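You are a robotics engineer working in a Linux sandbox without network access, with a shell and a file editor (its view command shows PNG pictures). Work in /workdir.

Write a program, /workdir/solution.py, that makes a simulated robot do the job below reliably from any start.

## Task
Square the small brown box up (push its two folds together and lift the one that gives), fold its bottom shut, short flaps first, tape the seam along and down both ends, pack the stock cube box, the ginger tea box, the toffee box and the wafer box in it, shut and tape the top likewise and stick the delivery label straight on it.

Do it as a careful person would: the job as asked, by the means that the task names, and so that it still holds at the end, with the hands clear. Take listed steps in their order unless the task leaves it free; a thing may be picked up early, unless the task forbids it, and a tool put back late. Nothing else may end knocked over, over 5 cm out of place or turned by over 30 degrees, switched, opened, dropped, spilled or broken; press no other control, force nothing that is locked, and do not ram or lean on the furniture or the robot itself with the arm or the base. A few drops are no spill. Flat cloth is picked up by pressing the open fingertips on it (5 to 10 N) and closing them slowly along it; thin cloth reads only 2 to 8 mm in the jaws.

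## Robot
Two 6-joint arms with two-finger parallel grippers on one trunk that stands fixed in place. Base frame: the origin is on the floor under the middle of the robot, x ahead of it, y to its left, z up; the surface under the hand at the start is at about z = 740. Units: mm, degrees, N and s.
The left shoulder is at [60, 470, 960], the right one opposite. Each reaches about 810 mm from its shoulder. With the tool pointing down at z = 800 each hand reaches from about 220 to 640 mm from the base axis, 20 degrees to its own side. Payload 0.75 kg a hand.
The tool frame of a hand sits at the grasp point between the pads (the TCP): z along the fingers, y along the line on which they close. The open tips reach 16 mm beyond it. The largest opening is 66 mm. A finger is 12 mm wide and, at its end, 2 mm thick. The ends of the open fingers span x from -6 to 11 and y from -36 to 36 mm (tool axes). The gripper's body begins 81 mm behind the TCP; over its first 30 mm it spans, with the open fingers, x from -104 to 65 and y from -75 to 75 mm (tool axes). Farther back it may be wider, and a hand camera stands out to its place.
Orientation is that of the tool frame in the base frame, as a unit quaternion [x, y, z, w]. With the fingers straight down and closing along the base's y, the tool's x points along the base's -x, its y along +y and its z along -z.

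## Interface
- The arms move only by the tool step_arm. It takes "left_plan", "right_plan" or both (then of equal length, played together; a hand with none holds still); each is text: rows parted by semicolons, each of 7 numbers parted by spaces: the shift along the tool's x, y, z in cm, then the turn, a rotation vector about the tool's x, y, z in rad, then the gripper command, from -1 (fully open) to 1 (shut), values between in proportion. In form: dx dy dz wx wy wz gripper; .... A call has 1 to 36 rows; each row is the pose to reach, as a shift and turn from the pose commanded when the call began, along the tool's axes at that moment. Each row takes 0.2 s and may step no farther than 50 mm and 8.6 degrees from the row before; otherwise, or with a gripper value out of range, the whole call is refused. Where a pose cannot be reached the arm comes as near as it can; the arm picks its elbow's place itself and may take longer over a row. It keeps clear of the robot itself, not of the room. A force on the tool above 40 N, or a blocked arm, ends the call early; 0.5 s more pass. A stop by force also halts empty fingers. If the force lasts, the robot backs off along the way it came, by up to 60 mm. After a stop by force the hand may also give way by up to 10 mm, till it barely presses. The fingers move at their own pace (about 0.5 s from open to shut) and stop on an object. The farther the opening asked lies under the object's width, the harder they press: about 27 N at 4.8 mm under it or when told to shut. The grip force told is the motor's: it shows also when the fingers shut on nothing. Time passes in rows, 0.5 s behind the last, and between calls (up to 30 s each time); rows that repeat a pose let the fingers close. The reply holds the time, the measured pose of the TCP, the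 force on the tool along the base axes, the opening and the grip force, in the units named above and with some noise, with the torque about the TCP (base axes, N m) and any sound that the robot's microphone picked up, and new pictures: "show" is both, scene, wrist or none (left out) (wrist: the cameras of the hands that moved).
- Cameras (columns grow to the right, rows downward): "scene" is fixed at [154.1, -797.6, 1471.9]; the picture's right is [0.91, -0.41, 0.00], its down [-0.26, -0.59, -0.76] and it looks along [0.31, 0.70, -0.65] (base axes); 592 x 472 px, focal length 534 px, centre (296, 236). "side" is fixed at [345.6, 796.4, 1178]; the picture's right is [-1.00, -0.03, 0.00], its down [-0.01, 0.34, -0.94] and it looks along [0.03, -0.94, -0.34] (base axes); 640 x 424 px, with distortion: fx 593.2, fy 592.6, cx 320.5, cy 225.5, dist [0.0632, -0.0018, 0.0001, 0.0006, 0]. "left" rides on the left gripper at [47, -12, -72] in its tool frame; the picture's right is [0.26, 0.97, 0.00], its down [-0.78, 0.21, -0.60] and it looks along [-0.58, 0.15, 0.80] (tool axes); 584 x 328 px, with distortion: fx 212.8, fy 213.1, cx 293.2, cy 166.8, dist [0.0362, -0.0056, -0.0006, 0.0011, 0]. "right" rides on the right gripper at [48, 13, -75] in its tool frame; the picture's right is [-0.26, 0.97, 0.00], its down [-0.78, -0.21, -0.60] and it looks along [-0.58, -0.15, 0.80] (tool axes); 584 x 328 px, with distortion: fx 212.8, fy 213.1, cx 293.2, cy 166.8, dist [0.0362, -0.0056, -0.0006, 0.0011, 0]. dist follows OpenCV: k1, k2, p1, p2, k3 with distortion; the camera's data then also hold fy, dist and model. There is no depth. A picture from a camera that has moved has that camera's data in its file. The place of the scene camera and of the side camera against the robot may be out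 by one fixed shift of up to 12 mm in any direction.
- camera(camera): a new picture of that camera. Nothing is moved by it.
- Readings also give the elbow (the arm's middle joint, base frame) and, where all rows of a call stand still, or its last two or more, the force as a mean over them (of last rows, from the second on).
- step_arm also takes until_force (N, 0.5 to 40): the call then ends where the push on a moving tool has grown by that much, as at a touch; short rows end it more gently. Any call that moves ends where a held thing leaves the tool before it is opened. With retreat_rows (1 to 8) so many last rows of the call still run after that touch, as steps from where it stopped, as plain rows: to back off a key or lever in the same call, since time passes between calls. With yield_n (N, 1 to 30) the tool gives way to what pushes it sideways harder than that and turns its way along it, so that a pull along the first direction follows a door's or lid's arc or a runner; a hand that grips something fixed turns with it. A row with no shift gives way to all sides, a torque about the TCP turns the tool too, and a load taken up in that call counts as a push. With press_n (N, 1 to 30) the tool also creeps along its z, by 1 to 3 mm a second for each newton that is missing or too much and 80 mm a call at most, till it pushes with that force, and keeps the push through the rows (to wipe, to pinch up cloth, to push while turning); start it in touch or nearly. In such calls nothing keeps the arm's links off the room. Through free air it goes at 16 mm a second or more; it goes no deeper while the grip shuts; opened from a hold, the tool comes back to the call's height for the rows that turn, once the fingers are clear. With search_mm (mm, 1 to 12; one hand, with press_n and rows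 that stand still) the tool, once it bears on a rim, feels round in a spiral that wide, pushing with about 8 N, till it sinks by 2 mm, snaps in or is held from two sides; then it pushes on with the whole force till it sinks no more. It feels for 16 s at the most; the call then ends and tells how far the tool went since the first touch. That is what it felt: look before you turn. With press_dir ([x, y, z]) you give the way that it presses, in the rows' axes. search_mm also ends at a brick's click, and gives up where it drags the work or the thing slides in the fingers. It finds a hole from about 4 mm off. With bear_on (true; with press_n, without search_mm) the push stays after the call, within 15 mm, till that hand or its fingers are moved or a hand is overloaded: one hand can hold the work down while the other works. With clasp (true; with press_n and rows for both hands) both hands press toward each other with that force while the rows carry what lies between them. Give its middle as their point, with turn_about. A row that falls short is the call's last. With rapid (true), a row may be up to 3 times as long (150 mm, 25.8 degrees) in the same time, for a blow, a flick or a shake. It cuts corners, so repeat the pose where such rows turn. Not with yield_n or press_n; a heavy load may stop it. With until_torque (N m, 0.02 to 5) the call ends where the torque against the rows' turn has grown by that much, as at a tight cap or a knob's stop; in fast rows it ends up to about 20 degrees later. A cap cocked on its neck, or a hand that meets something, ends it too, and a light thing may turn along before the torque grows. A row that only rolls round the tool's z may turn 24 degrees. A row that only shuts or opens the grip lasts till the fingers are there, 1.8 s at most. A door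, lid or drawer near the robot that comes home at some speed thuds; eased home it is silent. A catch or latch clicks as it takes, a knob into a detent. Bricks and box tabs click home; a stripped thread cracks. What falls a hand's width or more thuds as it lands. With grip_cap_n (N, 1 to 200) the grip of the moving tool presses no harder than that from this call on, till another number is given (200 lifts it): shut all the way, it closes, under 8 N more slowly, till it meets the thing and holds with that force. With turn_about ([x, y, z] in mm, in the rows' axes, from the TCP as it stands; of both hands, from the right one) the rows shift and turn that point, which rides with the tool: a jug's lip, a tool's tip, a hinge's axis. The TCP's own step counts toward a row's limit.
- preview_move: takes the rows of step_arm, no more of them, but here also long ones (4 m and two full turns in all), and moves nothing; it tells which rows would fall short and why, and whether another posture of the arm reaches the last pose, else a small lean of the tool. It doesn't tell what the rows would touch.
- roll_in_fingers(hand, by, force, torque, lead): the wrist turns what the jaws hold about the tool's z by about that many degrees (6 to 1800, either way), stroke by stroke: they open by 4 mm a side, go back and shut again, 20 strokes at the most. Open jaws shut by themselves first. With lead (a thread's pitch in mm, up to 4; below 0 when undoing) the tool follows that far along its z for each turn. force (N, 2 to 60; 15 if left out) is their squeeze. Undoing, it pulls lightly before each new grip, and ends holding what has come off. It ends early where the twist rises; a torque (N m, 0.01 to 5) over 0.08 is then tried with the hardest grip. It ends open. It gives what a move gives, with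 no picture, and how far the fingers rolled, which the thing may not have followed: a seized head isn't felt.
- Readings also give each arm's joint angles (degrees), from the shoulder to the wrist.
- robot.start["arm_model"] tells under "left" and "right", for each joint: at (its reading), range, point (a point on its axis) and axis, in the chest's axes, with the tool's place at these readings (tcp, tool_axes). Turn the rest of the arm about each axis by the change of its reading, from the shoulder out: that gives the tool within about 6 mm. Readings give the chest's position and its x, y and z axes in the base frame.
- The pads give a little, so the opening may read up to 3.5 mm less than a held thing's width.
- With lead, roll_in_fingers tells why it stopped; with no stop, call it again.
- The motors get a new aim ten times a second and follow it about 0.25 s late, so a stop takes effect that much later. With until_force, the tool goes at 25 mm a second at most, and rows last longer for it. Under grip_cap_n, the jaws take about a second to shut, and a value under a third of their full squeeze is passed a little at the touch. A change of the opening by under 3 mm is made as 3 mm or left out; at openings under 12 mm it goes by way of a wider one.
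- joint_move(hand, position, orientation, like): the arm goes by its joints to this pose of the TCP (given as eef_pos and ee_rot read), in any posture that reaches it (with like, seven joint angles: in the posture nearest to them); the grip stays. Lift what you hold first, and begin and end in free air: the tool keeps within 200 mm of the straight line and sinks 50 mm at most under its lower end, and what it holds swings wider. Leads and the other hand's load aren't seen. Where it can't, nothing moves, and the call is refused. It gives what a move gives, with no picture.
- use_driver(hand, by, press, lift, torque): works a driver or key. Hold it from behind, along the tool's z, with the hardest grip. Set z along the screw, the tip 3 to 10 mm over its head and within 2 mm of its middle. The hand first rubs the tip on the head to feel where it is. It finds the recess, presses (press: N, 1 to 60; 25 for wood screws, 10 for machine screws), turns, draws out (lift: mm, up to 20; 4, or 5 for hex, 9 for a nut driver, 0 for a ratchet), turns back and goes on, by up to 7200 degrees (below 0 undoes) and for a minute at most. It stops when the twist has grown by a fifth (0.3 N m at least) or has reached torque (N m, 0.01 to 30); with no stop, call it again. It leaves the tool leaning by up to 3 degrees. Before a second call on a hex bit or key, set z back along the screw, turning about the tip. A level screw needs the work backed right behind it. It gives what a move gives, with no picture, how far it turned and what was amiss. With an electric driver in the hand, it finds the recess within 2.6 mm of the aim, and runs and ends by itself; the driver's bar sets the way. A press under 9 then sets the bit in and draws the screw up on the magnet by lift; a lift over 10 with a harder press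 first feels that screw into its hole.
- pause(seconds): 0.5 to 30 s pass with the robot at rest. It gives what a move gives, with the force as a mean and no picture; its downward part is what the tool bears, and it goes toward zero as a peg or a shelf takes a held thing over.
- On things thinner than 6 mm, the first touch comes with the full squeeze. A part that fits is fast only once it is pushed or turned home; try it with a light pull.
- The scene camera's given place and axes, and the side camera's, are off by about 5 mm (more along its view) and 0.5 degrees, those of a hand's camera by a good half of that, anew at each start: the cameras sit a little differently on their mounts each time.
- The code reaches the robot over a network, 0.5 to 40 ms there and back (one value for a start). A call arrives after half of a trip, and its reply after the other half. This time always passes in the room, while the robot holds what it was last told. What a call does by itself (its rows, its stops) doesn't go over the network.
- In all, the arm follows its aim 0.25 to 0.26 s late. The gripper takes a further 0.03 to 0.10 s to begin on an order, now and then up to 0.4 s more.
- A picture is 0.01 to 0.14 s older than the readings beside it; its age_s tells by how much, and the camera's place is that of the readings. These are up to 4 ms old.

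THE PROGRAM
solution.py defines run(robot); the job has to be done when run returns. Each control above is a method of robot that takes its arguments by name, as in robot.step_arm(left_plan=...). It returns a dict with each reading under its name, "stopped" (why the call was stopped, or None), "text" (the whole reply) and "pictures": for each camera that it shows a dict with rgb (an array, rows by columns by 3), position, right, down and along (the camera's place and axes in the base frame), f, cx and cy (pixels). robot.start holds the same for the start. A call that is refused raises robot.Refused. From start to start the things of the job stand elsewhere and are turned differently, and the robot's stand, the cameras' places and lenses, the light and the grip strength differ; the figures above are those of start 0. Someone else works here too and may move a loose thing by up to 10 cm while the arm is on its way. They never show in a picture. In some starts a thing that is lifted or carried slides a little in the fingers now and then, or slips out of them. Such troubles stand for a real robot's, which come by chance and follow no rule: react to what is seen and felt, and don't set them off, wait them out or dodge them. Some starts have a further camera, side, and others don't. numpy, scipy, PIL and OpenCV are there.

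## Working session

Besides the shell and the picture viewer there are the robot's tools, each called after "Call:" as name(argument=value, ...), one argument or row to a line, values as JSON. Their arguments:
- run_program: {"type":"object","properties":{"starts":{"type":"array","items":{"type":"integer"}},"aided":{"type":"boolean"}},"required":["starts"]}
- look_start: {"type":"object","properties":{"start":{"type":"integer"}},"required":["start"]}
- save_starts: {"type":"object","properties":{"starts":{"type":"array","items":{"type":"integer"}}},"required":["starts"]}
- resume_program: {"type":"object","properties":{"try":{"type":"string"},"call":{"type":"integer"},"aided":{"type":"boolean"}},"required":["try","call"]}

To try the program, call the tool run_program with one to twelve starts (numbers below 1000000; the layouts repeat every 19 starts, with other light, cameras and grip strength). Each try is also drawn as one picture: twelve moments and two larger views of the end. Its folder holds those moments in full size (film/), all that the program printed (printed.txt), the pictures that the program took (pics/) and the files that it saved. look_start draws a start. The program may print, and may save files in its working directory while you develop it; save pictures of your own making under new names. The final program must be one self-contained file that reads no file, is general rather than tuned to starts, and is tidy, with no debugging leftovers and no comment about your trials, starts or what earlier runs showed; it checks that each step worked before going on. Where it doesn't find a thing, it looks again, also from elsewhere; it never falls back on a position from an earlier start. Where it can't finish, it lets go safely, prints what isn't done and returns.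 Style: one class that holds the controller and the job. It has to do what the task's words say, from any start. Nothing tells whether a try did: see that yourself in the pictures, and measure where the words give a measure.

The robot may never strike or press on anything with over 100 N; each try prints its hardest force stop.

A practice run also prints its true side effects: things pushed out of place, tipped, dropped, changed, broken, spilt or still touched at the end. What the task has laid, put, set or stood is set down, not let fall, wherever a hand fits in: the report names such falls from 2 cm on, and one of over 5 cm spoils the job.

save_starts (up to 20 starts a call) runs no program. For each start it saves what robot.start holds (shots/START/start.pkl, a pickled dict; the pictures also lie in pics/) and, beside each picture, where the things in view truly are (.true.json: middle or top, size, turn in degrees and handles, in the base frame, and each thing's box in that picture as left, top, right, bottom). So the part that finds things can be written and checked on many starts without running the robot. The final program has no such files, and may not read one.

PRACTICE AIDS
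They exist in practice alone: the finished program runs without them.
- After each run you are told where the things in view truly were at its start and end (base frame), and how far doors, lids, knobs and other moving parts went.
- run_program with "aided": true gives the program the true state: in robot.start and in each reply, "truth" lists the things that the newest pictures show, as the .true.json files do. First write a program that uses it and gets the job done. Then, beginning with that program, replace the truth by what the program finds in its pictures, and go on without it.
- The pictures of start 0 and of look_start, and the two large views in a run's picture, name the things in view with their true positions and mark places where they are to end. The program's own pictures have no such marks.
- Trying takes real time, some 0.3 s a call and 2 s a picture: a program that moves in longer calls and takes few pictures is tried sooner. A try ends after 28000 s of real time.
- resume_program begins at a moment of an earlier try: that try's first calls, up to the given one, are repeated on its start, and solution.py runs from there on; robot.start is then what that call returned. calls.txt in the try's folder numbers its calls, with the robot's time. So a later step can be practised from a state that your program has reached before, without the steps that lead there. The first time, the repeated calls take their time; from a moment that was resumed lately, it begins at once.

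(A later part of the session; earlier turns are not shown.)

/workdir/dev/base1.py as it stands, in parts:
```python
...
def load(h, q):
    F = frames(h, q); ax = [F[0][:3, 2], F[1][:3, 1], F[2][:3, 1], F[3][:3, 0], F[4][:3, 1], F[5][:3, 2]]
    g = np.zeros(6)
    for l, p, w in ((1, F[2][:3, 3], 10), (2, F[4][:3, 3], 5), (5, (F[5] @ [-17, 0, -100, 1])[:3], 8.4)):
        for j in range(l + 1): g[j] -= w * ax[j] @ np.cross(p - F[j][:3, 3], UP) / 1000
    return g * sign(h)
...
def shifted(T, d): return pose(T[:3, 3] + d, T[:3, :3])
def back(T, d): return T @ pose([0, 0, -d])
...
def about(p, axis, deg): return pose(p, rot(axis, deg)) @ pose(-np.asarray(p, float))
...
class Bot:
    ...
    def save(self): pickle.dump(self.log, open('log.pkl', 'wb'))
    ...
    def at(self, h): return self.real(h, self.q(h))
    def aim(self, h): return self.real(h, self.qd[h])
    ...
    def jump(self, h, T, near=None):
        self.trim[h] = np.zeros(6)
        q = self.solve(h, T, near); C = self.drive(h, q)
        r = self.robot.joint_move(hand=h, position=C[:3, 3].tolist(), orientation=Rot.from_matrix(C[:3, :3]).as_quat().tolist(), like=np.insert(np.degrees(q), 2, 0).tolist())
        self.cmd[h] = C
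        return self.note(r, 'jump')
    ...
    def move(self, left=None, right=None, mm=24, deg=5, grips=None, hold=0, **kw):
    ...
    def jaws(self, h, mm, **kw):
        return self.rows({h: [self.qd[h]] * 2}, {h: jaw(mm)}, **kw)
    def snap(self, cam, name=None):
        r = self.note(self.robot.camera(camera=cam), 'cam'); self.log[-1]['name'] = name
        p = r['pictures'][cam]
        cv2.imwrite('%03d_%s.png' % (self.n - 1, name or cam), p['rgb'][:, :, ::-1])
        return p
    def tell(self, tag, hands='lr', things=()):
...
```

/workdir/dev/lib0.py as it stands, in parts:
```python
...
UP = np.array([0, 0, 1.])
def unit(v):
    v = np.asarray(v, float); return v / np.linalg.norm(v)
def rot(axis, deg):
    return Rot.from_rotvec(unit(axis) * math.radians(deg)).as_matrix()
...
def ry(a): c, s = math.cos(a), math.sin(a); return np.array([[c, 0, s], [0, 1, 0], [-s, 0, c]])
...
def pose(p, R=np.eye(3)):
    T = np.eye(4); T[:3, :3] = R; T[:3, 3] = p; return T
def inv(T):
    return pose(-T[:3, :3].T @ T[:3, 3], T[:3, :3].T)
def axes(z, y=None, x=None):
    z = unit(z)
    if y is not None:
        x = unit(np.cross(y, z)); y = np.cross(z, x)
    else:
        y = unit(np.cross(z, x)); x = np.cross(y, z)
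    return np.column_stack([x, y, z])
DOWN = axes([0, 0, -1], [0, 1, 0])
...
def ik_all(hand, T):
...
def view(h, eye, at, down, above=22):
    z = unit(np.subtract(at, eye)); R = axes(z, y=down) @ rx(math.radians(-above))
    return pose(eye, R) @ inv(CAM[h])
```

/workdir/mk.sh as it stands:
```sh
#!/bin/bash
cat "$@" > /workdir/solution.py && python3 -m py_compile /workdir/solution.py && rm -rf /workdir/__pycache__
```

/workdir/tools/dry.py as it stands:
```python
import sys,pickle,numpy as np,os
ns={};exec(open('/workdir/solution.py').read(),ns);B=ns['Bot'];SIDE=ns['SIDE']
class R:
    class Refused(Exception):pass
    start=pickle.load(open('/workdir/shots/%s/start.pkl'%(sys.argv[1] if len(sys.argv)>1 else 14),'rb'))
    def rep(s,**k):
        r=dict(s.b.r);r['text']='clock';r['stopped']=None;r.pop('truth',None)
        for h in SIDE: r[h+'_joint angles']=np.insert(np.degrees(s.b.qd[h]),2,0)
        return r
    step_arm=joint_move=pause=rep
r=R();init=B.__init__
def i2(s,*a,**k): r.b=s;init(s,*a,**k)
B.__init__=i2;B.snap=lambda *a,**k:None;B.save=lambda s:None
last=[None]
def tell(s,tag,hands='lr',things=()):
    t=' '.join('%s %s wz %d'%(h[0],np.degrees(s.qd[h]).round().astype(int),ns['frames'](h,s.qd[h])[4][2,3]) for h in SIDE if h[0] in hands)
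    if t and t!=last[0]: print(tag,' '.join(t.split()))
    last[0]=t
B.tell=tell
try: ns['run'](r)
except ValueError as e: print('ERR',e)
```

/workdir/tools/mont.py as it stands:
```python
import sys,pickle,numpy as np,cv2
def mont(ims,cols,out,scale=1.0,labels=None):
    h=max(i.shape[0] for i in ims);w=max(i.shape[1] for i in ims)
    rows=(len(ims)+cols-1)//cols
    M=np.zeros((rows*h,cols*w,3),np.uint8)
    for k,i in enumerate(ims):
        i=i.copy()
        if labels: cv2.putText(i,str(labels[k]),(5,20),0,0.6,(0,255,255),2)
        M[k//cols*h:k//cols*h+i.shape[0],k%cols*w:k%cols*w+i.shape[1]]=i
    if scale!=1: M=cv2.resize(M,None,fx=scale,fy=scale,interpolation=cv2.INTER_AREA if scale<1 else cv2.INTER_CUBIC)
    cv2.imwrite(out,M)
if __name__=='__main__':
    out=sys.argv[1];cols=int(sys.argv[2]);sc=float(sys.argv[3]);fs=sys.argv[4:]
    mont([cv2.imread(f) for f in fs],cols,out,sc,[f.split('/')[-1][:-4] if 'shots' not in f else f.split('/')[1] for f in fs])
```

```bash
cd /workdir && python3 -c "
import json
seen=set()
for c in ['scene','side','left','right']:
    J=json.load(open('shots/14/pics/000_%s.true.json'%c))
    if c=='scene': print({k:v for k,v in J.items() if not isinstance(v,list)})
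    for t in [v for v in J.values() if isinstance(v,list)][0]:
        if t['name'] in seen: continue
        seen.add(t['name']); t.pop('box',None); print(t)
"; python3 tools/mont.py view/a.png 2 1.3 runs/003_start4/002_gun_top.png runs/003_start4/006_gun_top3.png runs/003_start4/008_gun_a.png runs/003_start4/010_gun_a2.png runs/003_start4/014_gun_b.png runs/003_start4/016_gun_b2.png
```

```text
{'time_s': 0.0}
{'name': 'small brown box', 'centre': [390.0, -75.0, 742.0], 'size': [220.0, 101.0, 4.0], 'yaw': -90.0, 'tilt': 0, 'foot_top_z': [740.0, 743.0]}
{'name': 'stock cube box', 'centre': [315.0, 94.0, 755.0], 'size': [75.0, 48.0, 30.0], 'yaw': -118.0, 'tilt': 0, 'foot_top_z': [740.0, 770.0]}
{'name': 'small brown box inside', 'top': [345.0, -75.0, 818.0], 'size': [208.0, 138.0], 'yaw': -90.0}
{'name': 'ginger tea box', 'centre': [398.0, 232.0, 760.0], 'size': [80.0, 52.0, 40.0], 'yaw': 8.0, 'tilt': 0, 'foot_top_z': [740.0, 780.0]}
{'name': 'toffee box', 'centre': [455.0, 147.0, 756.0], 'size': [78.0, 50.0, 32.0], 'yaw': -86.0, 'tilt': 0, 'foot_top_z': [740.0, 772.0]}
{'name': 'wafer box', 'centre': [436.0, 321.0, 759.0], 'size': [80.0, 54.0, 38.0], 'yaw': 7.0, 'tilt': 0, 'foot_top_z': [740.0, 778.0]}
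{'name': 'delivery label', 'centre': [545.0, 180.0, 815.0], 'size': [76.0, 114.0, 0.0], 'yaw': -90.0, 'tilt': 0, 'foot_top_z': [814.0, 816.0]}
{'name': 'label feeder', 'centre': [571.0, 180.0, 777.0], 'size': [120.0, 118.0, 75.0], 'yaw': -90.0, 'tilt': 0, 'foot_top_z': [740.0, 815.0]}
{'name': 'small brown box left bottom flap', 'centre': [305.0, -40.0, 748.0], 'handles': [[275.0, -64.0, 749.0]], 'moves': 'turns', 'axis': [0.0, -1.0, 0.03], 'pivot': [343.0, -40.0, 748.0], 'now': 0.0, 'shut_open': [90.0, 0.0]}
{'name': 'small brown box front bottom flap', 'centre': [301.0, -75.0, 742.0], 'handles': [[271.0, -39.0, 742.0]], 'moves': 'turns', 'axis': [0.0, 1.0, 0.0], 'pivot': [339.0, -75.0, 742.0], 'now': 0.0, 'shut_open': [90.0, 0.0]}
{'name': 'small brown box left wall', 'centre': [390.0, -40.0, 748.0], 'moves': 'turns', 'axis': [-1.0, 0.0, 0.0], 'pivot': [390.0, -115.0, 749.0], 'now': 2.0, 'shut_open': [90.0, 0.0]}
{'name': 'small brown box back bottom flap', 'centre': [301.0, -225.0, 751.0], 'handles': [[271.0, -261.0, 751.0]], 'moves': 'turns', 'axis': [0.0, -1.0, 0.0], 'pivot': [339.0, -225.0, 751.0], 'now': 0.0, 'shut_open': [90.0, 0.0]}
{'name': 'small brown box back wall', 'centre': [390.0, -225.0, 751.0], 'moves': 'turns', 'axis': [-1.0, 0.0, 0.0], 'pivot': [390.0, -335.0, 749.0], 'now': 178.0, 'shut_open': [90.0, 0.0]}
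{'name': 'small brown box right bottom flap', 'centre': [305.0, -260.0, 744.0], 'handles': [[275.0, -236.0, 744.0]], 'moves': 'turns', 'axis': [0.0, 1.0, -0.03], 'pivot': [343.0, -260.0, 744.0], 'now': -0.0, 'shut_open': [90.0, 0.0]}
{'name': 'small brown box left top flap', 'centre': [475.0, -40.0, 748.0], 'handles': [[505.0, -40.0, 748.0]], 'moves': 'turns', 'axis': [0.0, 1.0, -0.03], 'pivot': [437.0, -40.0, 748.0], 'now': 0.0, 'shut_open': [90.0, 0.0]}
{'name': 'small brown box front top flap', 'centre': [479.0, -75.0, 742.0], 'handles': [[509.0, -75.0, 742.0]], 'moves': 'turns', 'axis': [0.0, -1.0, 0.0], 'pivot': [441.0, -75.0, 742.0], 'now': 0.0, 'shut_open': [90.0, 0.0]}
```

View /workdir/view/a.png

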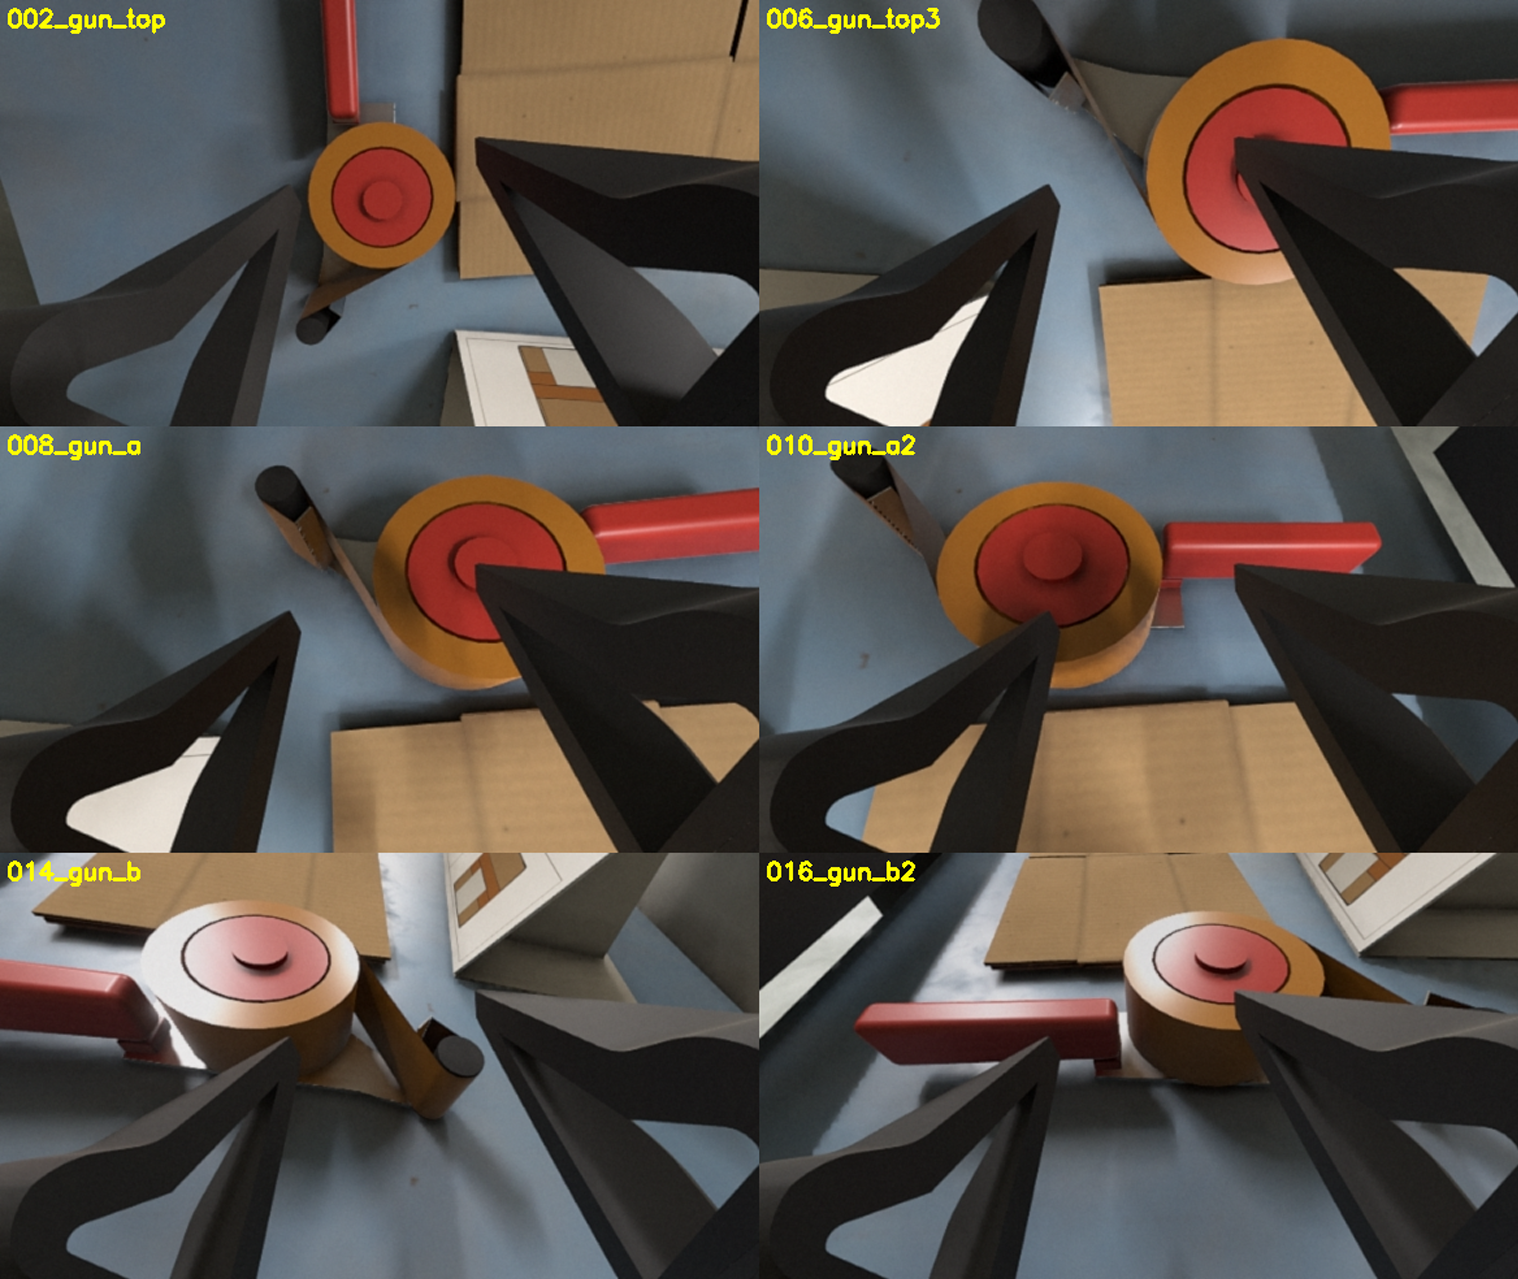

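```bash
cd /workdir && cat >> dev/base1.py <<'EOF'
ROLLER = np.array([141, -49, 0.])
def gun_pose(p, d, deg):
    """gun frame with its roller's middle at p, travelling along d, handle deg from d."""
    c, s = math.cos(math.radians(deg)), math.sin(math.radians(deg)); d = unit(d)
    R = axes(np.cross(UP, d), x=-c * d - s * UP)
    return pose(np.asarray(p, float) - R @ ROLLER, R)
EOF
cat > exp/e7.py <<'EOF'
def run(robot):
    b = Bot(robot, 14)
    G = pose([414, -486, 769], rot(UP, 10)); H = pose([-55, -18, -5], DOWN)
    try:
        b.jump('right', back(G @ H, 120)); b.snap('right'); b.tell('over', 'r', [GUN])
        b.move(None, G @ H, mm=15); b.jaws('right', 0); b.snap('right'); b.tell('grip', 'r', [GUN]); print(b.r['right_grasp_force'])
        b.move(None, back(G @ H, 30), mm=8); b.snap('right'); b.tell('lift', 'r', [GUN])
        b.move(None, back(G @ H, 200), mm=15); b.snap('right'); b.snap('scene'); b.tell('lift', 'r', [GUN])
        d = np.array([-.5, .866, 0]); p = np.array([400, -280, 752.5 + 12.5])
        P = lambda s, z, a: gun_pose(p + s * d + z * UP, d, a) @ H
        b.jump('right', P(0, 100, 70)); b.snap('right'); b.tell('hang', 'r', [GUN])
        b.jump('left', view('left', [330, -30, 880], p + 60 * d + 40 * UP, -UP, 15)); b.snap('left'); b.snap('side'); b.snap('scene')
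        print('gun should be', (b.at('right') @ inv(H))[:3, 3]); b.tell('hang', 'r', [GUN])
        for z in (20, 5, 0, -5):
            b.move(None, P(0, z, 70), mm=10, hold=2); b.tell('down %d' % z, 'r', [GUN])
        b.snap('left')
    finally: b.save()
EOF
./mk.sh dev/lib0.py dev/base1.py exp/e7.py && python3 tools/dry.py 14
```

```text
over r [ -9 0 127 0 52 -17] wz 1083
grip r [ -9 19 132 0 27 -17] wz 963
0.1
lift r [ -9 13 131 0 33 -17] wz 993
lift r [ -9 -8 118 0 68 -17] wz 1163
hang r [ 40 -17 150 -166 43 -28] wz 1058
gun should be [ 398.9 -278.1 1014.3]
down 20 r [ 40 3 154 -170 66 -22] wz 978
down 5 r [ 40 8 155 -170 71 -21] wz 963
down 0 r [ 40 9 155 -170 72 -21] wz 958
down -5 r [ 40 11 155 -170 74 -20] wz 953
```

```bash
cd /workdir && sed -i 's/H = pose(\[-55, -18, -5\], DOWN)/H = pose([-55, -18, -5], DOWN @ rz(math.pi))/; s/b.jump(.right., P(0, 100, 70));/b.jump("right", P(0, 100, 70), np.zeros(6));/' exp/e7.py && ./mk.sh dev/lib0.py dev/base1.py exp/e7.py && python3 tools/dry.py 14
```

```text
over r [ -9 0 127 0 52 163] wz 1083
grip r [ -9 19 132 0 27 163] wz 963
0.1
lift r [ -9 13 131 0 33 163] wz 993
lift r [ -9 -8 118 0 68 163] wz 1163
hang r [ 40 -17 150 14 -46 -28] wz 1058
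gun should be [ 398.9 -278.1 1014.3]
down 20 r [ 40 3 154 10 -70 -22] wz 978
down 5 r [ 40 8 155 10 -75 -21] wz 963
down 0 r [ 40 9 155 10 -76 -21] wz 958
down -5 r [ 40 11 155 10 -78 -20] wz 953
```

Call:
run_program(
  starts=[14],
  aided=true,
)

```text
start 14: the program crashed; ended at 10 s after 11 calls; force stops 0; side effects: order gun is still touched; picture: runs/013_start14/film.png
truly, at the start (base frame, mm): small brown box middle [390.0, -75.0, 742.0], turned -90.0 degrees; stock cube box middle [315.0, 94.0, 755.0], turned -118.0 degrees; small brown box inside top [345.0, -75.0, 818.0], turned -90.0 degrees; ginger tea box middle [398.0, 232.0, 760.0], turned 8.0 degrees; toffee box middle [455.0, 147.0, 756.0], turned -86.0 degrees; wafer box middle [436.0, 321.0, 759.0], turned 7.0 degrees; delivery label middle [545.0, 180.0, 815.0], turned -90.0 degrees; label feeder middle [571.0, 180.0, 777.0], turned -90.0 degrees; small brown box left bottom flap middle [305.0, -40.0, 748.0], turned to 0.0 degrees (shut 90.0, open 0.0); small brown box front bottom flap middle [301.0, -75.0, 742.0], turned to 0.0 degrees (shut 90.0, open 0.0); small brown box left wall middle [390.0, -40.0, 748.0], turned to 2.0 degrees (shut 90.0, open 0.0); small brown box back bottom flap middle [301.0, -225.0, 751.0], turned to 0.0 degrees (shut 90.0, open 0.0); small brown box back wall middle [390.0, -225.0, 751.0], turned to 178.0 degrees (shut 90.0, open 0.0); small brown box right bottom flap middle [305.0, -260.0, 744.0], turned to -0.0 degrees (shut 90.0, open 0.0); small brown box left top flap middle [475.0, -40.0, 748.0], turned to 0.0 degrees (shut 90.0, open 0.0); small brown box front top flap middle [479.0, -75.0, 742.0], turned to 0.0 degrees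 (shut 90.0, open 0.0)
truly, at the end (base frame, mm): small brown box middle [390.0, -75.0, 742.0], turned -90.0 degrees; stock cube box middle [315.0, 94.0, 755.0], turned -118.0 degrees; small brown box inside top [345.0, -75.0, 818.0], turned -90.0 degrees; ginger tea box middle [398.0, 232.0, 760.0], turned 8.0 degrees; toffee box middle [455.0, 147.0, 756.0], turned -86.0 degrees; wafer box middle [436.0, 321.0, 759.0], turned 7.0 degrees; delivery label middle [545.0, 180.0, 815.0], turned -90.0 degrees; red tape gun middle [410.0, -491.0, 932.0], turned 10.0 degrees; label feeder middle [571.0, 180.0, 777.0], turned -90.0 degrees; small brown box right wall middle [390.0, -260.0, 744.0], turned to 2.0 degrees (shut 90.0, open 0.0); small brown box right bottom flap middle [305.0, -260.0, 744.0], turned to -0.0 degrees (shut 90.0, open 0.0); small brown box right top flap middle [475.0, -260.0, 744.0], turned to -0.0 degrees (shut 90.0, open 0.0); small brown box back wall middle [390.0, -225.0, 751.0], turned to 178.0 degrees (shut 90.0, open 0.0); small brown box back bottom flap middle [301.0, -225.0, 751.0], turned to 0.0 degrees (shut 90.0, open 0.0); small brown box back top flap middle [479.0, -225.0, 751.0], turned to 0.0 degrees (shut 90.0, open 0.0); small brown box left wall middle [390.0, -40.0, 748.0], turned to 2.0 degrees (shut 90.0, open 0.0)
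truly, parts that move: small brown box left bottom flap turns from 90 (shut) to 0 (open) degrees: 0 at the start, 0 to 0 on the way, 0 at the end; small brown box front bottom flap turns from 90 (shut) to 0 (open) degrees: 0 at the start, 0 to 0 on the way, 0 at the end; small brown box left wall turns from 90 (shut) to 0 (open) degrees: 2 at the start, 2 to 2 on the way, 2 at the end; small brown box back bottom flap turns from 90 (shut) to 0 (open) degrees: 0 at the start, 0 to 0 on the way, 0 at the end; small brown box back wall turns from 90 (shut) to 0 (open) degrees: 178 at the start, 178 to 178 on the way, 178 at the end; small brown box right bottom flap turns from 90 (shut) to 0 (open) degrees: -0 at the start, -0 to -0 on the way, -0 at the end; small brown box left top flap turns from 90 (shut) to 0 (open) degrees: 0 at the start, 0 to 0 on the way, 0 at the end; small brown box front top flap turns from 90 (shut) to 0 (open) degrees: 0 at the start, 0 to 0 on the way, 0 at the end
2 over t=2 | R [ 363 -514 883] e[ 0.3 -0.4 -0.7] F[ 5 -1 -1] w65.9 | lw 2 | red t [ 414 -486 769] y10 t0 [ 325 -519 769]
5 grip t=6 | R [ 362 -516 764] e[-1.2 -2.4 0.4] F[-1 0 7] w21.8 | lw 2 | red t [ 414 -489 769] y12 t0 [ 326 -525 769]
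32.7
7 lift t=7 | R [ 359 -515 788] e[-4.2 -1.8 -6.3] F[ 1 -1 -7] w21.8 | lw 2 | red t [ 413 -490 786] y10 t7 [ 325 -523 797]
10 lift t=10 | R [ 359 -515 960] e[-3.6 -1.8 -4.4] F[ 1 0 -7] w21.8 | lw 2 | red t [ 410 -491 932] y10 t34 [ 337 -521 984]
Traceback (most recent call last):
  File "solution.py", line 225, in run
    b.jump("right", P(0, 100, 70), np.zeros(6)); b.snap('right'); b.tell('hang', 'r', [GUN])
    ~~~~~~^^^^^^^^^^^^^^^^^^^^^^^^^^^^^^^^^^^^^
  File "solution.py", line 150, in jump
    r = self.robot.joint_move(hand=h, position=C[:3, 3].tolist(), orientation=Rot.from_matrix(C[:3, :3]).as_quat().tolist(), like=np.insert(np.degrees(q), 2, 0).tolist())
Refused: it found no way there; nothing moved
```

```bash
cd /workdir && ls runs/013_start14 && python3 tools/mont.py view/a.png 2 1.2 runs/013_start14/005_right.png runs/013_start14/007_right.png runs/013_start14/009_right.png runs/013_start14/010_scene.png
```

```text
002_right.png
005_right.png
007_right.png
009_right.png
010_scene.png
calls.txt
film
film.png
log.pkl
pics
printed.txt
solution.py
```

View /workdir/view/a.png

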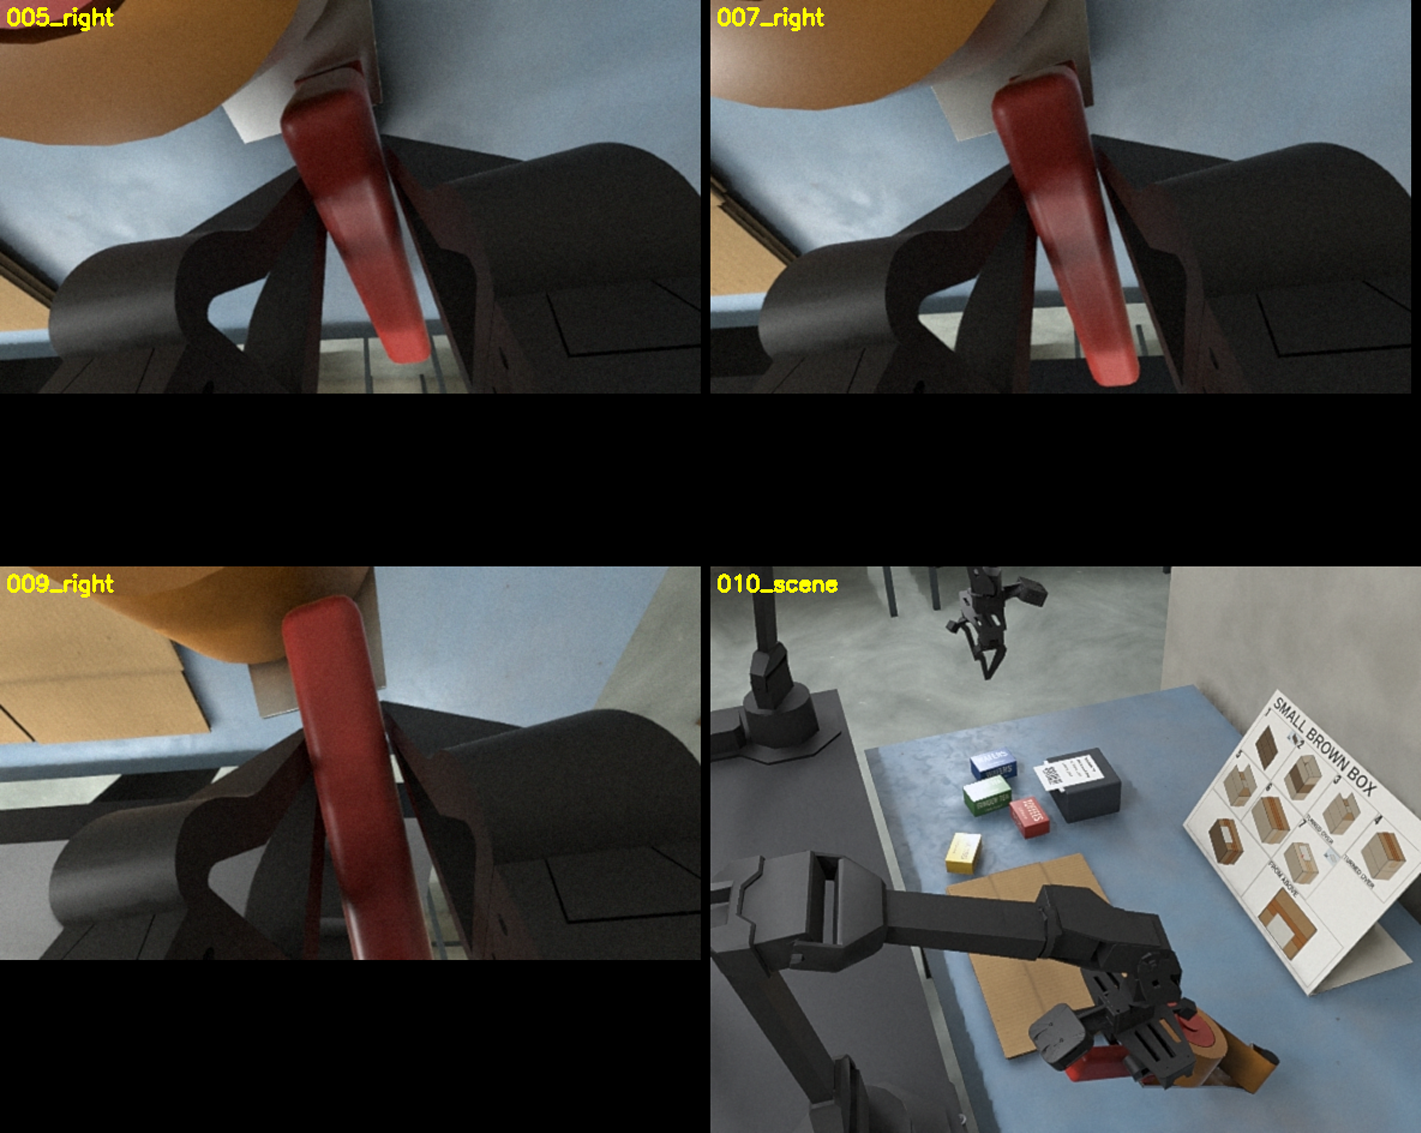

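```bash
cd /workdir && cat > exp/e7.py <<'EOF'
def run(robot):
    b = Bot(robot, 14)
    G = pose([414, -486, 769], rot(UP, 10)); H0 = pose([-88, -18, 0], DOWN)
    H = pose([-88, -18, 0], axes([1, 0, 0], [0, 1, 0]))
    try:
        b.jump('right', back(G @ H0, 120))
        b.move(None, G @ H0, mm=15); b.jaws('right', 0); b.snap('right'); b.tell('grip', 'r', [GUN])
        A = lambda a: pose((G @ about([153.5, 0, -29], [0, 1, 0], a) @ H0)[:3, 3], (G @ H0)[:3, :3])
        b.move(None, [A(a) for a in range(10, 61, 10)], mm=15); b.snap('right'); b.tell('60', 'r', [GUN])
        b.move(None, [A(a) for a in range(70, 91, 10)], mm=15); b.snap('right'); b.snap('scene'); b.tell('90', 'r', [GUN])
        b.move(None, shifted(A(90), [-20, 0, 60])); b.snap('right'); b.tell('up', 'r', [GUN])
        d = np.array([0, 1, 0]); p = np.array([390, -310, 752.5 + 12.5])
        P = lambda s, z, a: gun_pose(p + s * d + z * UP, d, a) @ H
        d = -d; p[1] = -140
        b.move(None, P(0, 40, 80)); b.snap('right'); b.tell('hang', 'r', [GUN])
        b.snap('side'); b.snap('scene')
        print('gun should be', (b.at('right') @ inv(H))[:3, 3]); b.tell('hang', 'r', [GUN])
        for z in (20, 5, 0, -5):
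            b.move(None, P(0, z, 80), mm=10, hold=2); b.tell('down %d' % z, 'r', [GUN])
        b.snap('right')
        for s in (10, 20, 40, 80, 120):
            b.move(None, P(s, -5, 80), mm=8, hold=2); b.tell('pull %d' % s, 'r', [GUN])
        b.snap('right'); b.snap('side'); b.snap('scene')
    finally: b.save()
EOF
./mk.sh dev/lib0.py dev/base1.py exp/e7.py && python3 tools/dry.py 14
```

```text
grip r [-11 14 138 0 25 -19] wz 968
60 r [ -4 11 94 0 73 -12] wz 1163
90 r [ 0 38 48 0 92 -8] wz 1182
up r [ 0 34 44 0 101 -8] wz 1242
hang r [41 14 77 7 80 43] wz 1233
gun should be [ 390.  -116.2  952.4]
down 20 r [41 14 81 7 77 42] wz 1213
down 5 r [41 14 83 8 74 42] wz 1198
down 0 r [41 14 84 8 73 42] wz 1193
down -5 r [41 14 85 8 72 42] wz 1188
pull 10 r [40 13 87 8 72 40] wz 1188
pull 20 r [39 12 88 8 72 39] wz 1188
pull 40 r [37 10 91 8 71 37] wz 1188
pull 80 r [32 5 97 9 70 32] wz 1187
pull 120 r [ 27 2 102 9 70 26] wz 1187
```

Call:
run_program(
  starts=[14],
  aided=true,
)

```text
start 14: the program ran to its end; ended at 31 s after 28 calls; force stops 0; side effects: order gun is still touched; picture: runs/014_start14/film.png
truly, at the start (base frame, mm): small brown box middle [390.0, -75.0, 742.0], turned -90.0 degrees; stock cube box middle [315.0, 94.0, 755.0], turned -118.0 degrees; small brown box inside top [345.0, -75.0, 818.0], turned -90.0 degrees; ginger tea box middle [398.0, 232.0, 760.0], turned 8.0 degrees; toffee box middle [455.0, 147.0, 756.0], turned -86.0 degrees; wafer box middle [436.0, 321.0, 759.0], turned 7.0 degrees; delivery label middle [545.0, 180.0, 815.0], turned -90.0 degrees; label feeder middle [571.0, 180.0, 777.0], turned -90.0 degrees; small brown box left bottom flap middle [305.0, -40.0, 748.0], turned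 to 0.0 degrees (shut 90.0, open 0.0); small brown box front bottom flap middle [301.0, -75.0, 742.0], turned to 0.0 degrees (shut 90.0, open 0.0); small brown box left wall middle [390.0, -40.0, 748.0], turned to 2.0 degrees (shut 90.0, open 0.0); small brown box back bottom flap middle [301.0, -225.0, 751.0], turned to 0.0 degrees (shut 90.0, open 0.0); small brown box back wall middle [390.0, -225.0, 751.0], turned to 178.0 degrees (shut 90.0, open 0.0); small brown box right bottom flap middle [305.0, -260.0, 744.0], turned to -0.0 degrees (shut 90.0, open 0.0); small brown box left top flap middle [475.0, -40.0, 748.0], turned to 0.0 degrees (shut 90.0, open 0.0); small brown box front top flap middle [479.0, -75.0, 742.0], turned to 0.0 degrees (shut 90.0, open 0.0)
truly, at the end (base frame, mm): small brown box middle [390.0, -75.0, 742.0], turned -90.0 degrees; stock cube box middle [315.0, 94.0, 755.0], turned -118.0 degrees; small brown box inside top [345.0, -75.0, 819.0], turned -90.0 degrees; ginger tea box middle [398.0, 232.0, 760.0], turned 8.0 degrees; toffee box middle [455.0, 147.0, 756.0], turned -86.0 degrees; wafer box middle [436.0, 321.0, 759.0], turned 7.0 degrees; delivery label middle [545.0, 180.0, 815.0], turned -90.0 degrees; red tape gun middle [441.0, -242.0, 901.0], turned 14.0 degrees; small brown box back wall middle [390.0, -225.0, 751.0], turned to 178.0 degrees (shut 90.0, open 0.0); small brown box right wall middle [390.0, -260.0, 744.0], turned to 2.0 degrees (shut 90.0, open 0.0); small brown box back bottom flap middle [301.0, -225.0, 751.0], turned to 0.0 degrees (shut 90.0, open 0.0); small brown box right bottom flap middle [305.0, -260.0, 744.0], turned to -0.0 degrees (shut 90.0, open 0.0); small brown box back top flap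 middle [479.0, -225.0, 751.0], turned to 0.5 degrees (shut 90.0, open 0.0); small brown box right top flap middle [475.0, -260.0, 744.0], turned to -0.1 degrees (shut 90.0, open 0.0); label feeder middle [571.0, 180.0, 777.0], turned -90.0 degrees; small brown box front bottom flap middle [301.0, -75.0, 742.0], turned to 0.0 degrees (shut 90.0, open 0.0)
truly, parts that move: small brown box left bottom flap turns from 90 (shut) to 0 (open) degrees: 0 at the start, 0 to 0 on the way, 0 at the end; small brown box front bottom flap turns from 90 (shut) to 0 (open) degrees: 0 at the start, 0 to 0 on the way, 0 at the end; small brown box left wall turns from 90 (shut) to 0 (open) degrees: 2 at the start, 2 to 2 on the way, 2 at the end; small brown box back bottom flap turns from 90 (shut) to 0 (open) degrees: 0 at the start, 0 to 0 on the way, 0 at the end; small brown box back wall turns from 90 (shut) to 0 (open) degrees: 178 at the start, 178 to 178 on the way, 178 at the end; small brown box right bottom flap turns from 90 (shut) to 0 (open) degrees: -0 at the start, -0 to -0 on the way, -0 at the end; small brown box left top flap turns from 90 (shut) to 0 (open) degrees: 0 at the start, 0 to 0 on the way, 0 at the end; small brown box front top flap turns from 90 (shut) to 0 (open) degrees: 0 at the start, 0 to 0 on the way, 0 at the end
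4 grip t=6 | R [ 330 -521 769] e[-0.9 -2. 0.3] F[0 1 4] w21.8 | lw 2 | red t [ 414 -488 769] y12 t0 [ 326 -524 769]
6 60 t=10 | R [ 473 -493 960] e[-0.9 0.8 -3.6] F[-5 0 -5] w21.8 | lw 2 | red t [ 526 -468 878] y9 t56 [ 478 -494 956]
9 90 t=12 | R [ 595 -473 978] e[-2.1 -1.1 -3.7] F[-8 0 -6] w21.8 | lw 2 | red t [ 644 -449 892] y9 t59 [ 600 -473 973]
11 up t=14 | R [ 577 -473 1030] e[ -0.2 -0.9 -11.8] F[ 3 0 -7] w21.8 | lw 2 | red t [ 625 -449 944] y8 t60 [ 581 -473 1025]
13 hang t=17 | R [ 389 -151 1029] e[-1.4 -1.6 -7.1] F[-2 -3 -4] w21.8 | lw 2 | red t [ 440 -122 947] y14 t59 [ 392 -152 1023]
gun should be [ 387.6 -118.4  945.1]
15 hang t=17 | R [ 389 -151 1029] e[-1.4 -1.6 -7.1] F[-2 -3 -4] w21.8 | lw 2 | red t [ 440 -122 947] y14 t59 [ 392 -151 1023]
16 down 20 t=19 | R [ 389 -150 1012] e[-1.5 -1. -4. ] F[ 0 2 -2] w21.8 | lw 2 | red t [ 441 -122 930] y14 t60 [ 392 -151 1007]
17 down 5 t=20 | R [ 389 -150 996] e[-0.6 -0.6 -4.5] F[ 0 0 -3] w21.8 | lw 2 | red t [ 441 -122 914] y14 t60 [ 393 -151 991]
18 down 0 t=22 | R [ 389 -150 992] e[-1.3 -0.3 -4.1] F[ 1 0 -2] w21.8 | lw 2 | red t [ 441 -122 909] y14 t59 [ 393 -151 986]
19 down -5 t=23 | R [ 388 -150 987] e[-1.7 -0.8 -4.1] F[ 1 0 -2] w21.8 | lw 2 | red t [ 440 -123 905] y14 t60 [ 392 -151 982]
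21 pull 10 t=24 | R [ 389 -160 981] e[-0.8 -0.6 -9.5] F[ 5 5 -3] w21.8 | btf 0 lw 2 | red t [ 441 -132 899] y14 t60 [ 393 -161 976]
22 pull 20 t=26 | R [ 390 -171 982] e[ 0. -1.6 -9.2] F[ 6 4 -3] w21.8 | btf 0 lw 2 rtf 0 | red t [ 441 -143 899] y14 t60 [ 394 -172 976]
23 pull 40 t=27 | R [ 389 -190 982] e[-1.2 -0.9 -8.8] F[ 6 5 -4] w21.8 | btf 0 lw 2 rtf 0 | red t [ 440 -163 899] y14 t60 [ 393 -191 976]
24 pull 80 t=29 | R [ 390 -229 983] e[-0.5 0.1 -7.6] F[ 4 4 -3] w21.8 | btf 0 bw 178 rtf 0 rw 2 | red t [ 441 -202 901] y14 t60 [ 394 -230 978]
25 pull 120 t=31 | R [ 390 -270 984] e[-0.3 -0.7 -6.9] F[ 4 2 -3] w21.8 | btf 0 bw 178 rtf 0 rw 2 | red t [ 441 -242 901] y14 t60 [ 394 -271 978]
```

```bash
cd /workdir && R=runs/014_start14; python3 tools/mont.py view/a.png 2 1.2 $R/013_right.png $R/026_right.png $R/027_side.png $R/028_scene.png
```

```text
(no output)
```

View /workdir/view/a.png

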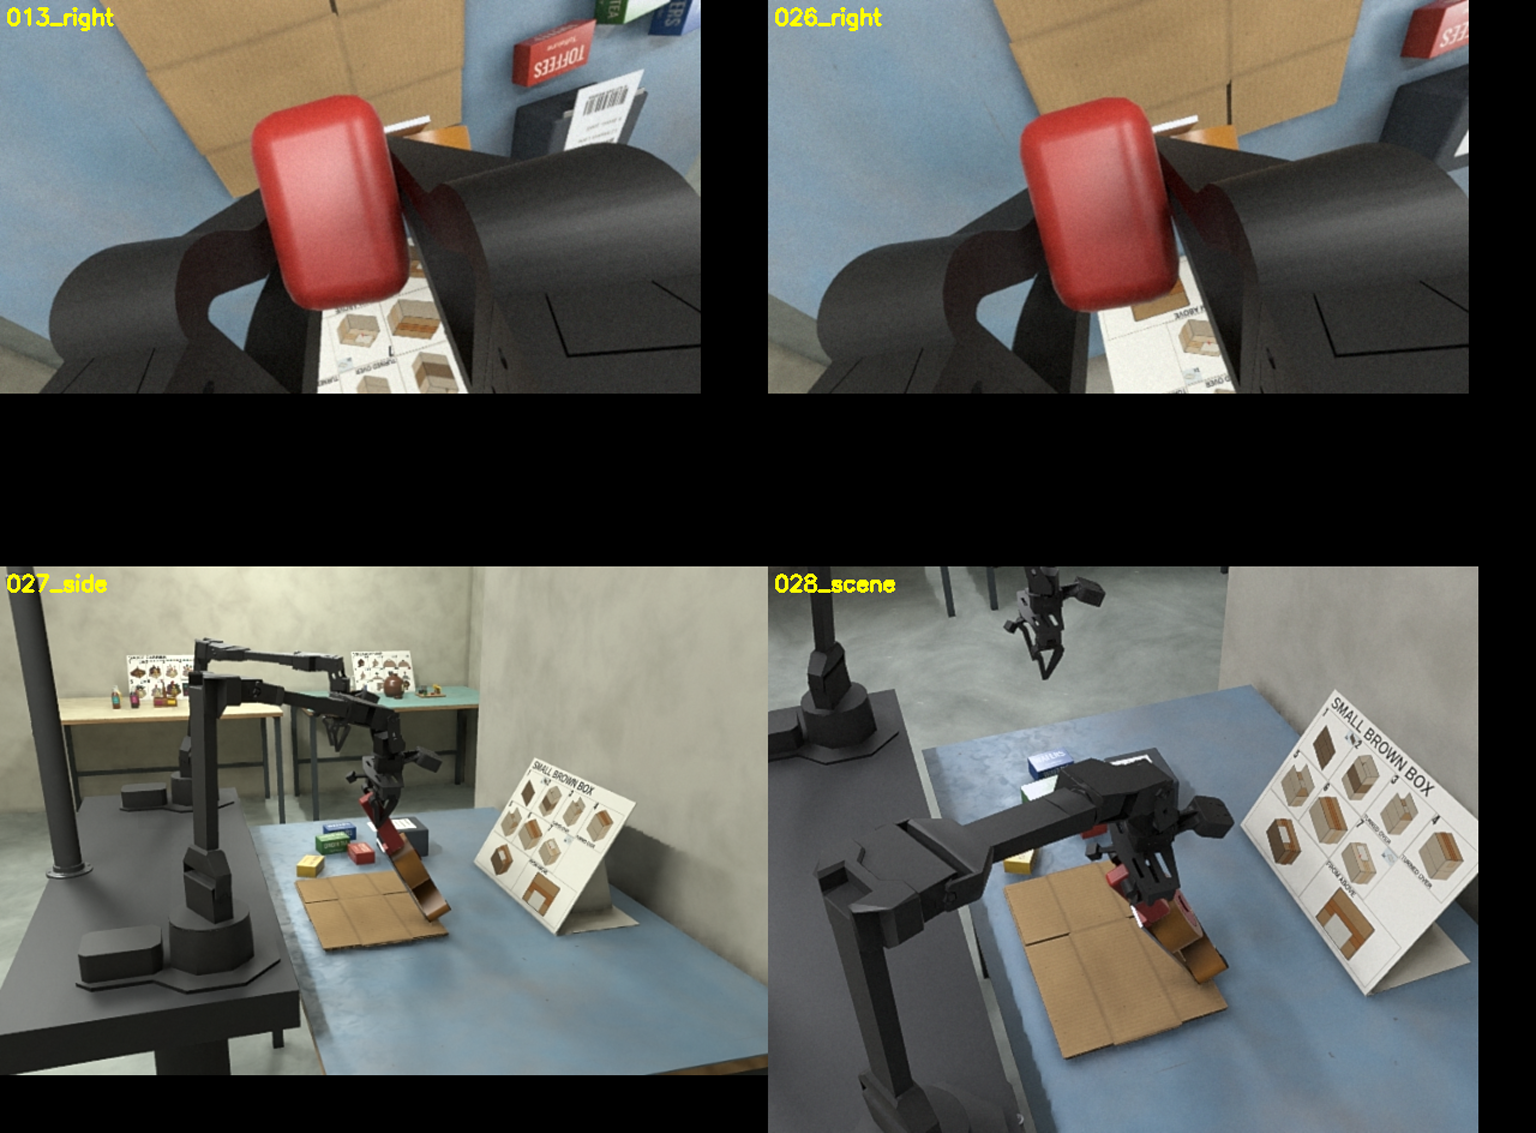

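```bash
cd /workdir && cat > exp/e8.py <<'EOF'
def run(robot):
    b = Bot(robot, 14, ('014_start14', 11))
    H = pose([-85, -18, 0], axes([1, 0, 0], [0, 1, 0]))
    try:
        A = shifted(b.aim('right'), [-120, 0, 10])
        b.move(None, A); b.move(None, A @ pose([0, 0, 0], ry(math.radians(-31))), deg=3, hold=3); b.snap('right'); b.tell('lean', 'r', [GUN])
        b.move(None, A, deg=3); b.snap('right'); b.tell('back', 'r', [GUN])
        d = np.array([0, -1, 0]); p = np.array([390, -140, 752.5 + 12.5])
        P = lambda s, z, a: gun_pose(p + s * d + z * UP, d, a) @ H
        b.move(None, P(0, 40, 80)); b.snap('right'); b.tell('hang', 'r', [GUN])
        print('gun should be', (b.at('right') @ inv(H))[:3, 3])
        b.jump('left', view('left', [520, -90, 860], p + 60 * d + 20 * UP, -UP, 15)); b.snap('left')
        for z in (20, 10, 5, 0):
            b.move(None, P(0, z, 80), mm=10, hold=2); b.tell('down %d' % z, 'r', [GUN])
        b.snap('left')
        for s in (10, 20, 40, 80):
            b.move(None, P(s, 0, 80), mm=8, hold=2); b.tell('pull %d' % s, 'r', [GUN])
        b.snap('right'); b.snap('left'); b.snap('scene')
    finally: b.save()
EOF
./mk.sh dev/lib0.py dev/base1.py exp/e8.py && python3 tools/dry.py 14
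```

```text
lean r [ -4 -13 111 9 50 -16] wz 1222
back r [-1 6 85 0 88 -9] wz 1251
hang r [41 14 78 7 80 43] wz 1230
gun should be [ 390.  -116.2  952.4]
ERR out of reach left [ 463.  -136.6  808.5] []
```

```bash
cd /workdir && sed -i 's/d = np.array(\[0, -1, 0\]); p = np.array(\[390, -140, 752.5 + 12.5\])/d = unit([1, 1, 0]); p = np.array([340, -250, 752.5 + 12.5])/; s/\[520, -90, 860\], p + 60 \* d + 20 \* UP, -UP, 15/[280, -90, 880], p + 50 * d + 30 * UP, -UP, 10/' exp/e8.py && ./mk.sh dev/lib0.py dev/base1.py exp/e8.py && python3 tools/dry.py 14; python3 - <<'EOF'
exec(open('/workdir/solution.py').read())
d = unit([1, 1, 0]); p = np.array([340, -250, 765])
for dn in (-UP,UP):
    T=view('left',[280, -90, 880], p + 50 * d + 30 * UP, dn, 10);print(T,np.degrees(ik_all('left',T)))
EOF
```

```text
lean r [ -4 -13 111 9 50 -16] wz 1222
back r [-1 6 85 0 88 -9] wz 1251
hang r [ 39 6 88 -1 94 -94] wz 1230
gun should be [ 323.2 -266.8  952.4]
down 20 r [ 39 7 91 -1 90 -94] wz 1210
down 10 r [ 39 7 93 -1 88 -94] wz 1200
down 5 r [ 39 7 94 -1 87 -94] wz 1195
down 0 r [ 39 7 94 -1 86 -94] wz 1190
pull 10 r [ 40 9 92 -1 87 -94] wz 1190
pull 20 r [ 40 11 89 -1 88 -93] wz 1190
pull 40 r [ 40 15 84 -1 89 -93] wz 1190
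pull 80 r [ 40 23 72 -1 93 -93] wz 1190
[[  -0.2   -0.8    0.6  323.9]
 [  -0.2   -0.6   -0.8 -149.4]
 [   1.    -0.3   -0.   828.9]
 [   0.     0.     0.     1. ]] [[  72.8   59.    80.6 -153.6   50.8  -31.8]
 [  72.8   59.    80.6   26.4  -50.8  148.2]]
[[  -0.3    0.9    0.3  331.5]
 [   0.8    0.4   -0.5 -155.3]
 [  -0.6    0.1   -0.8  846.1]
 [   0.     0.     0.     1. ]] [[  69.3   55.2   48.8  -14.    43.1    9.1]
 [  69.3   55.2   48.8  166.   -43.1 -170.9]]
```

```bash
cd /workdir && sed -i 's/\[280, -90, 880\], p + 50 \* d + 30 \* UP, -UP, 10/[265, -75, 860], p + 50 * d + 20 * UP, UP, 20/' exp/e8.py && ./mk.sh dev/lib0.py dev/base1.py exp/e8.py && python3 tools/dry.py 14 | tail -2
```

```text
pull 40 r [ 40 15 84 -1 89 -93] wz 1190
pull 80 r [ 40 23 72 -1 93 -93] wz 1190
```

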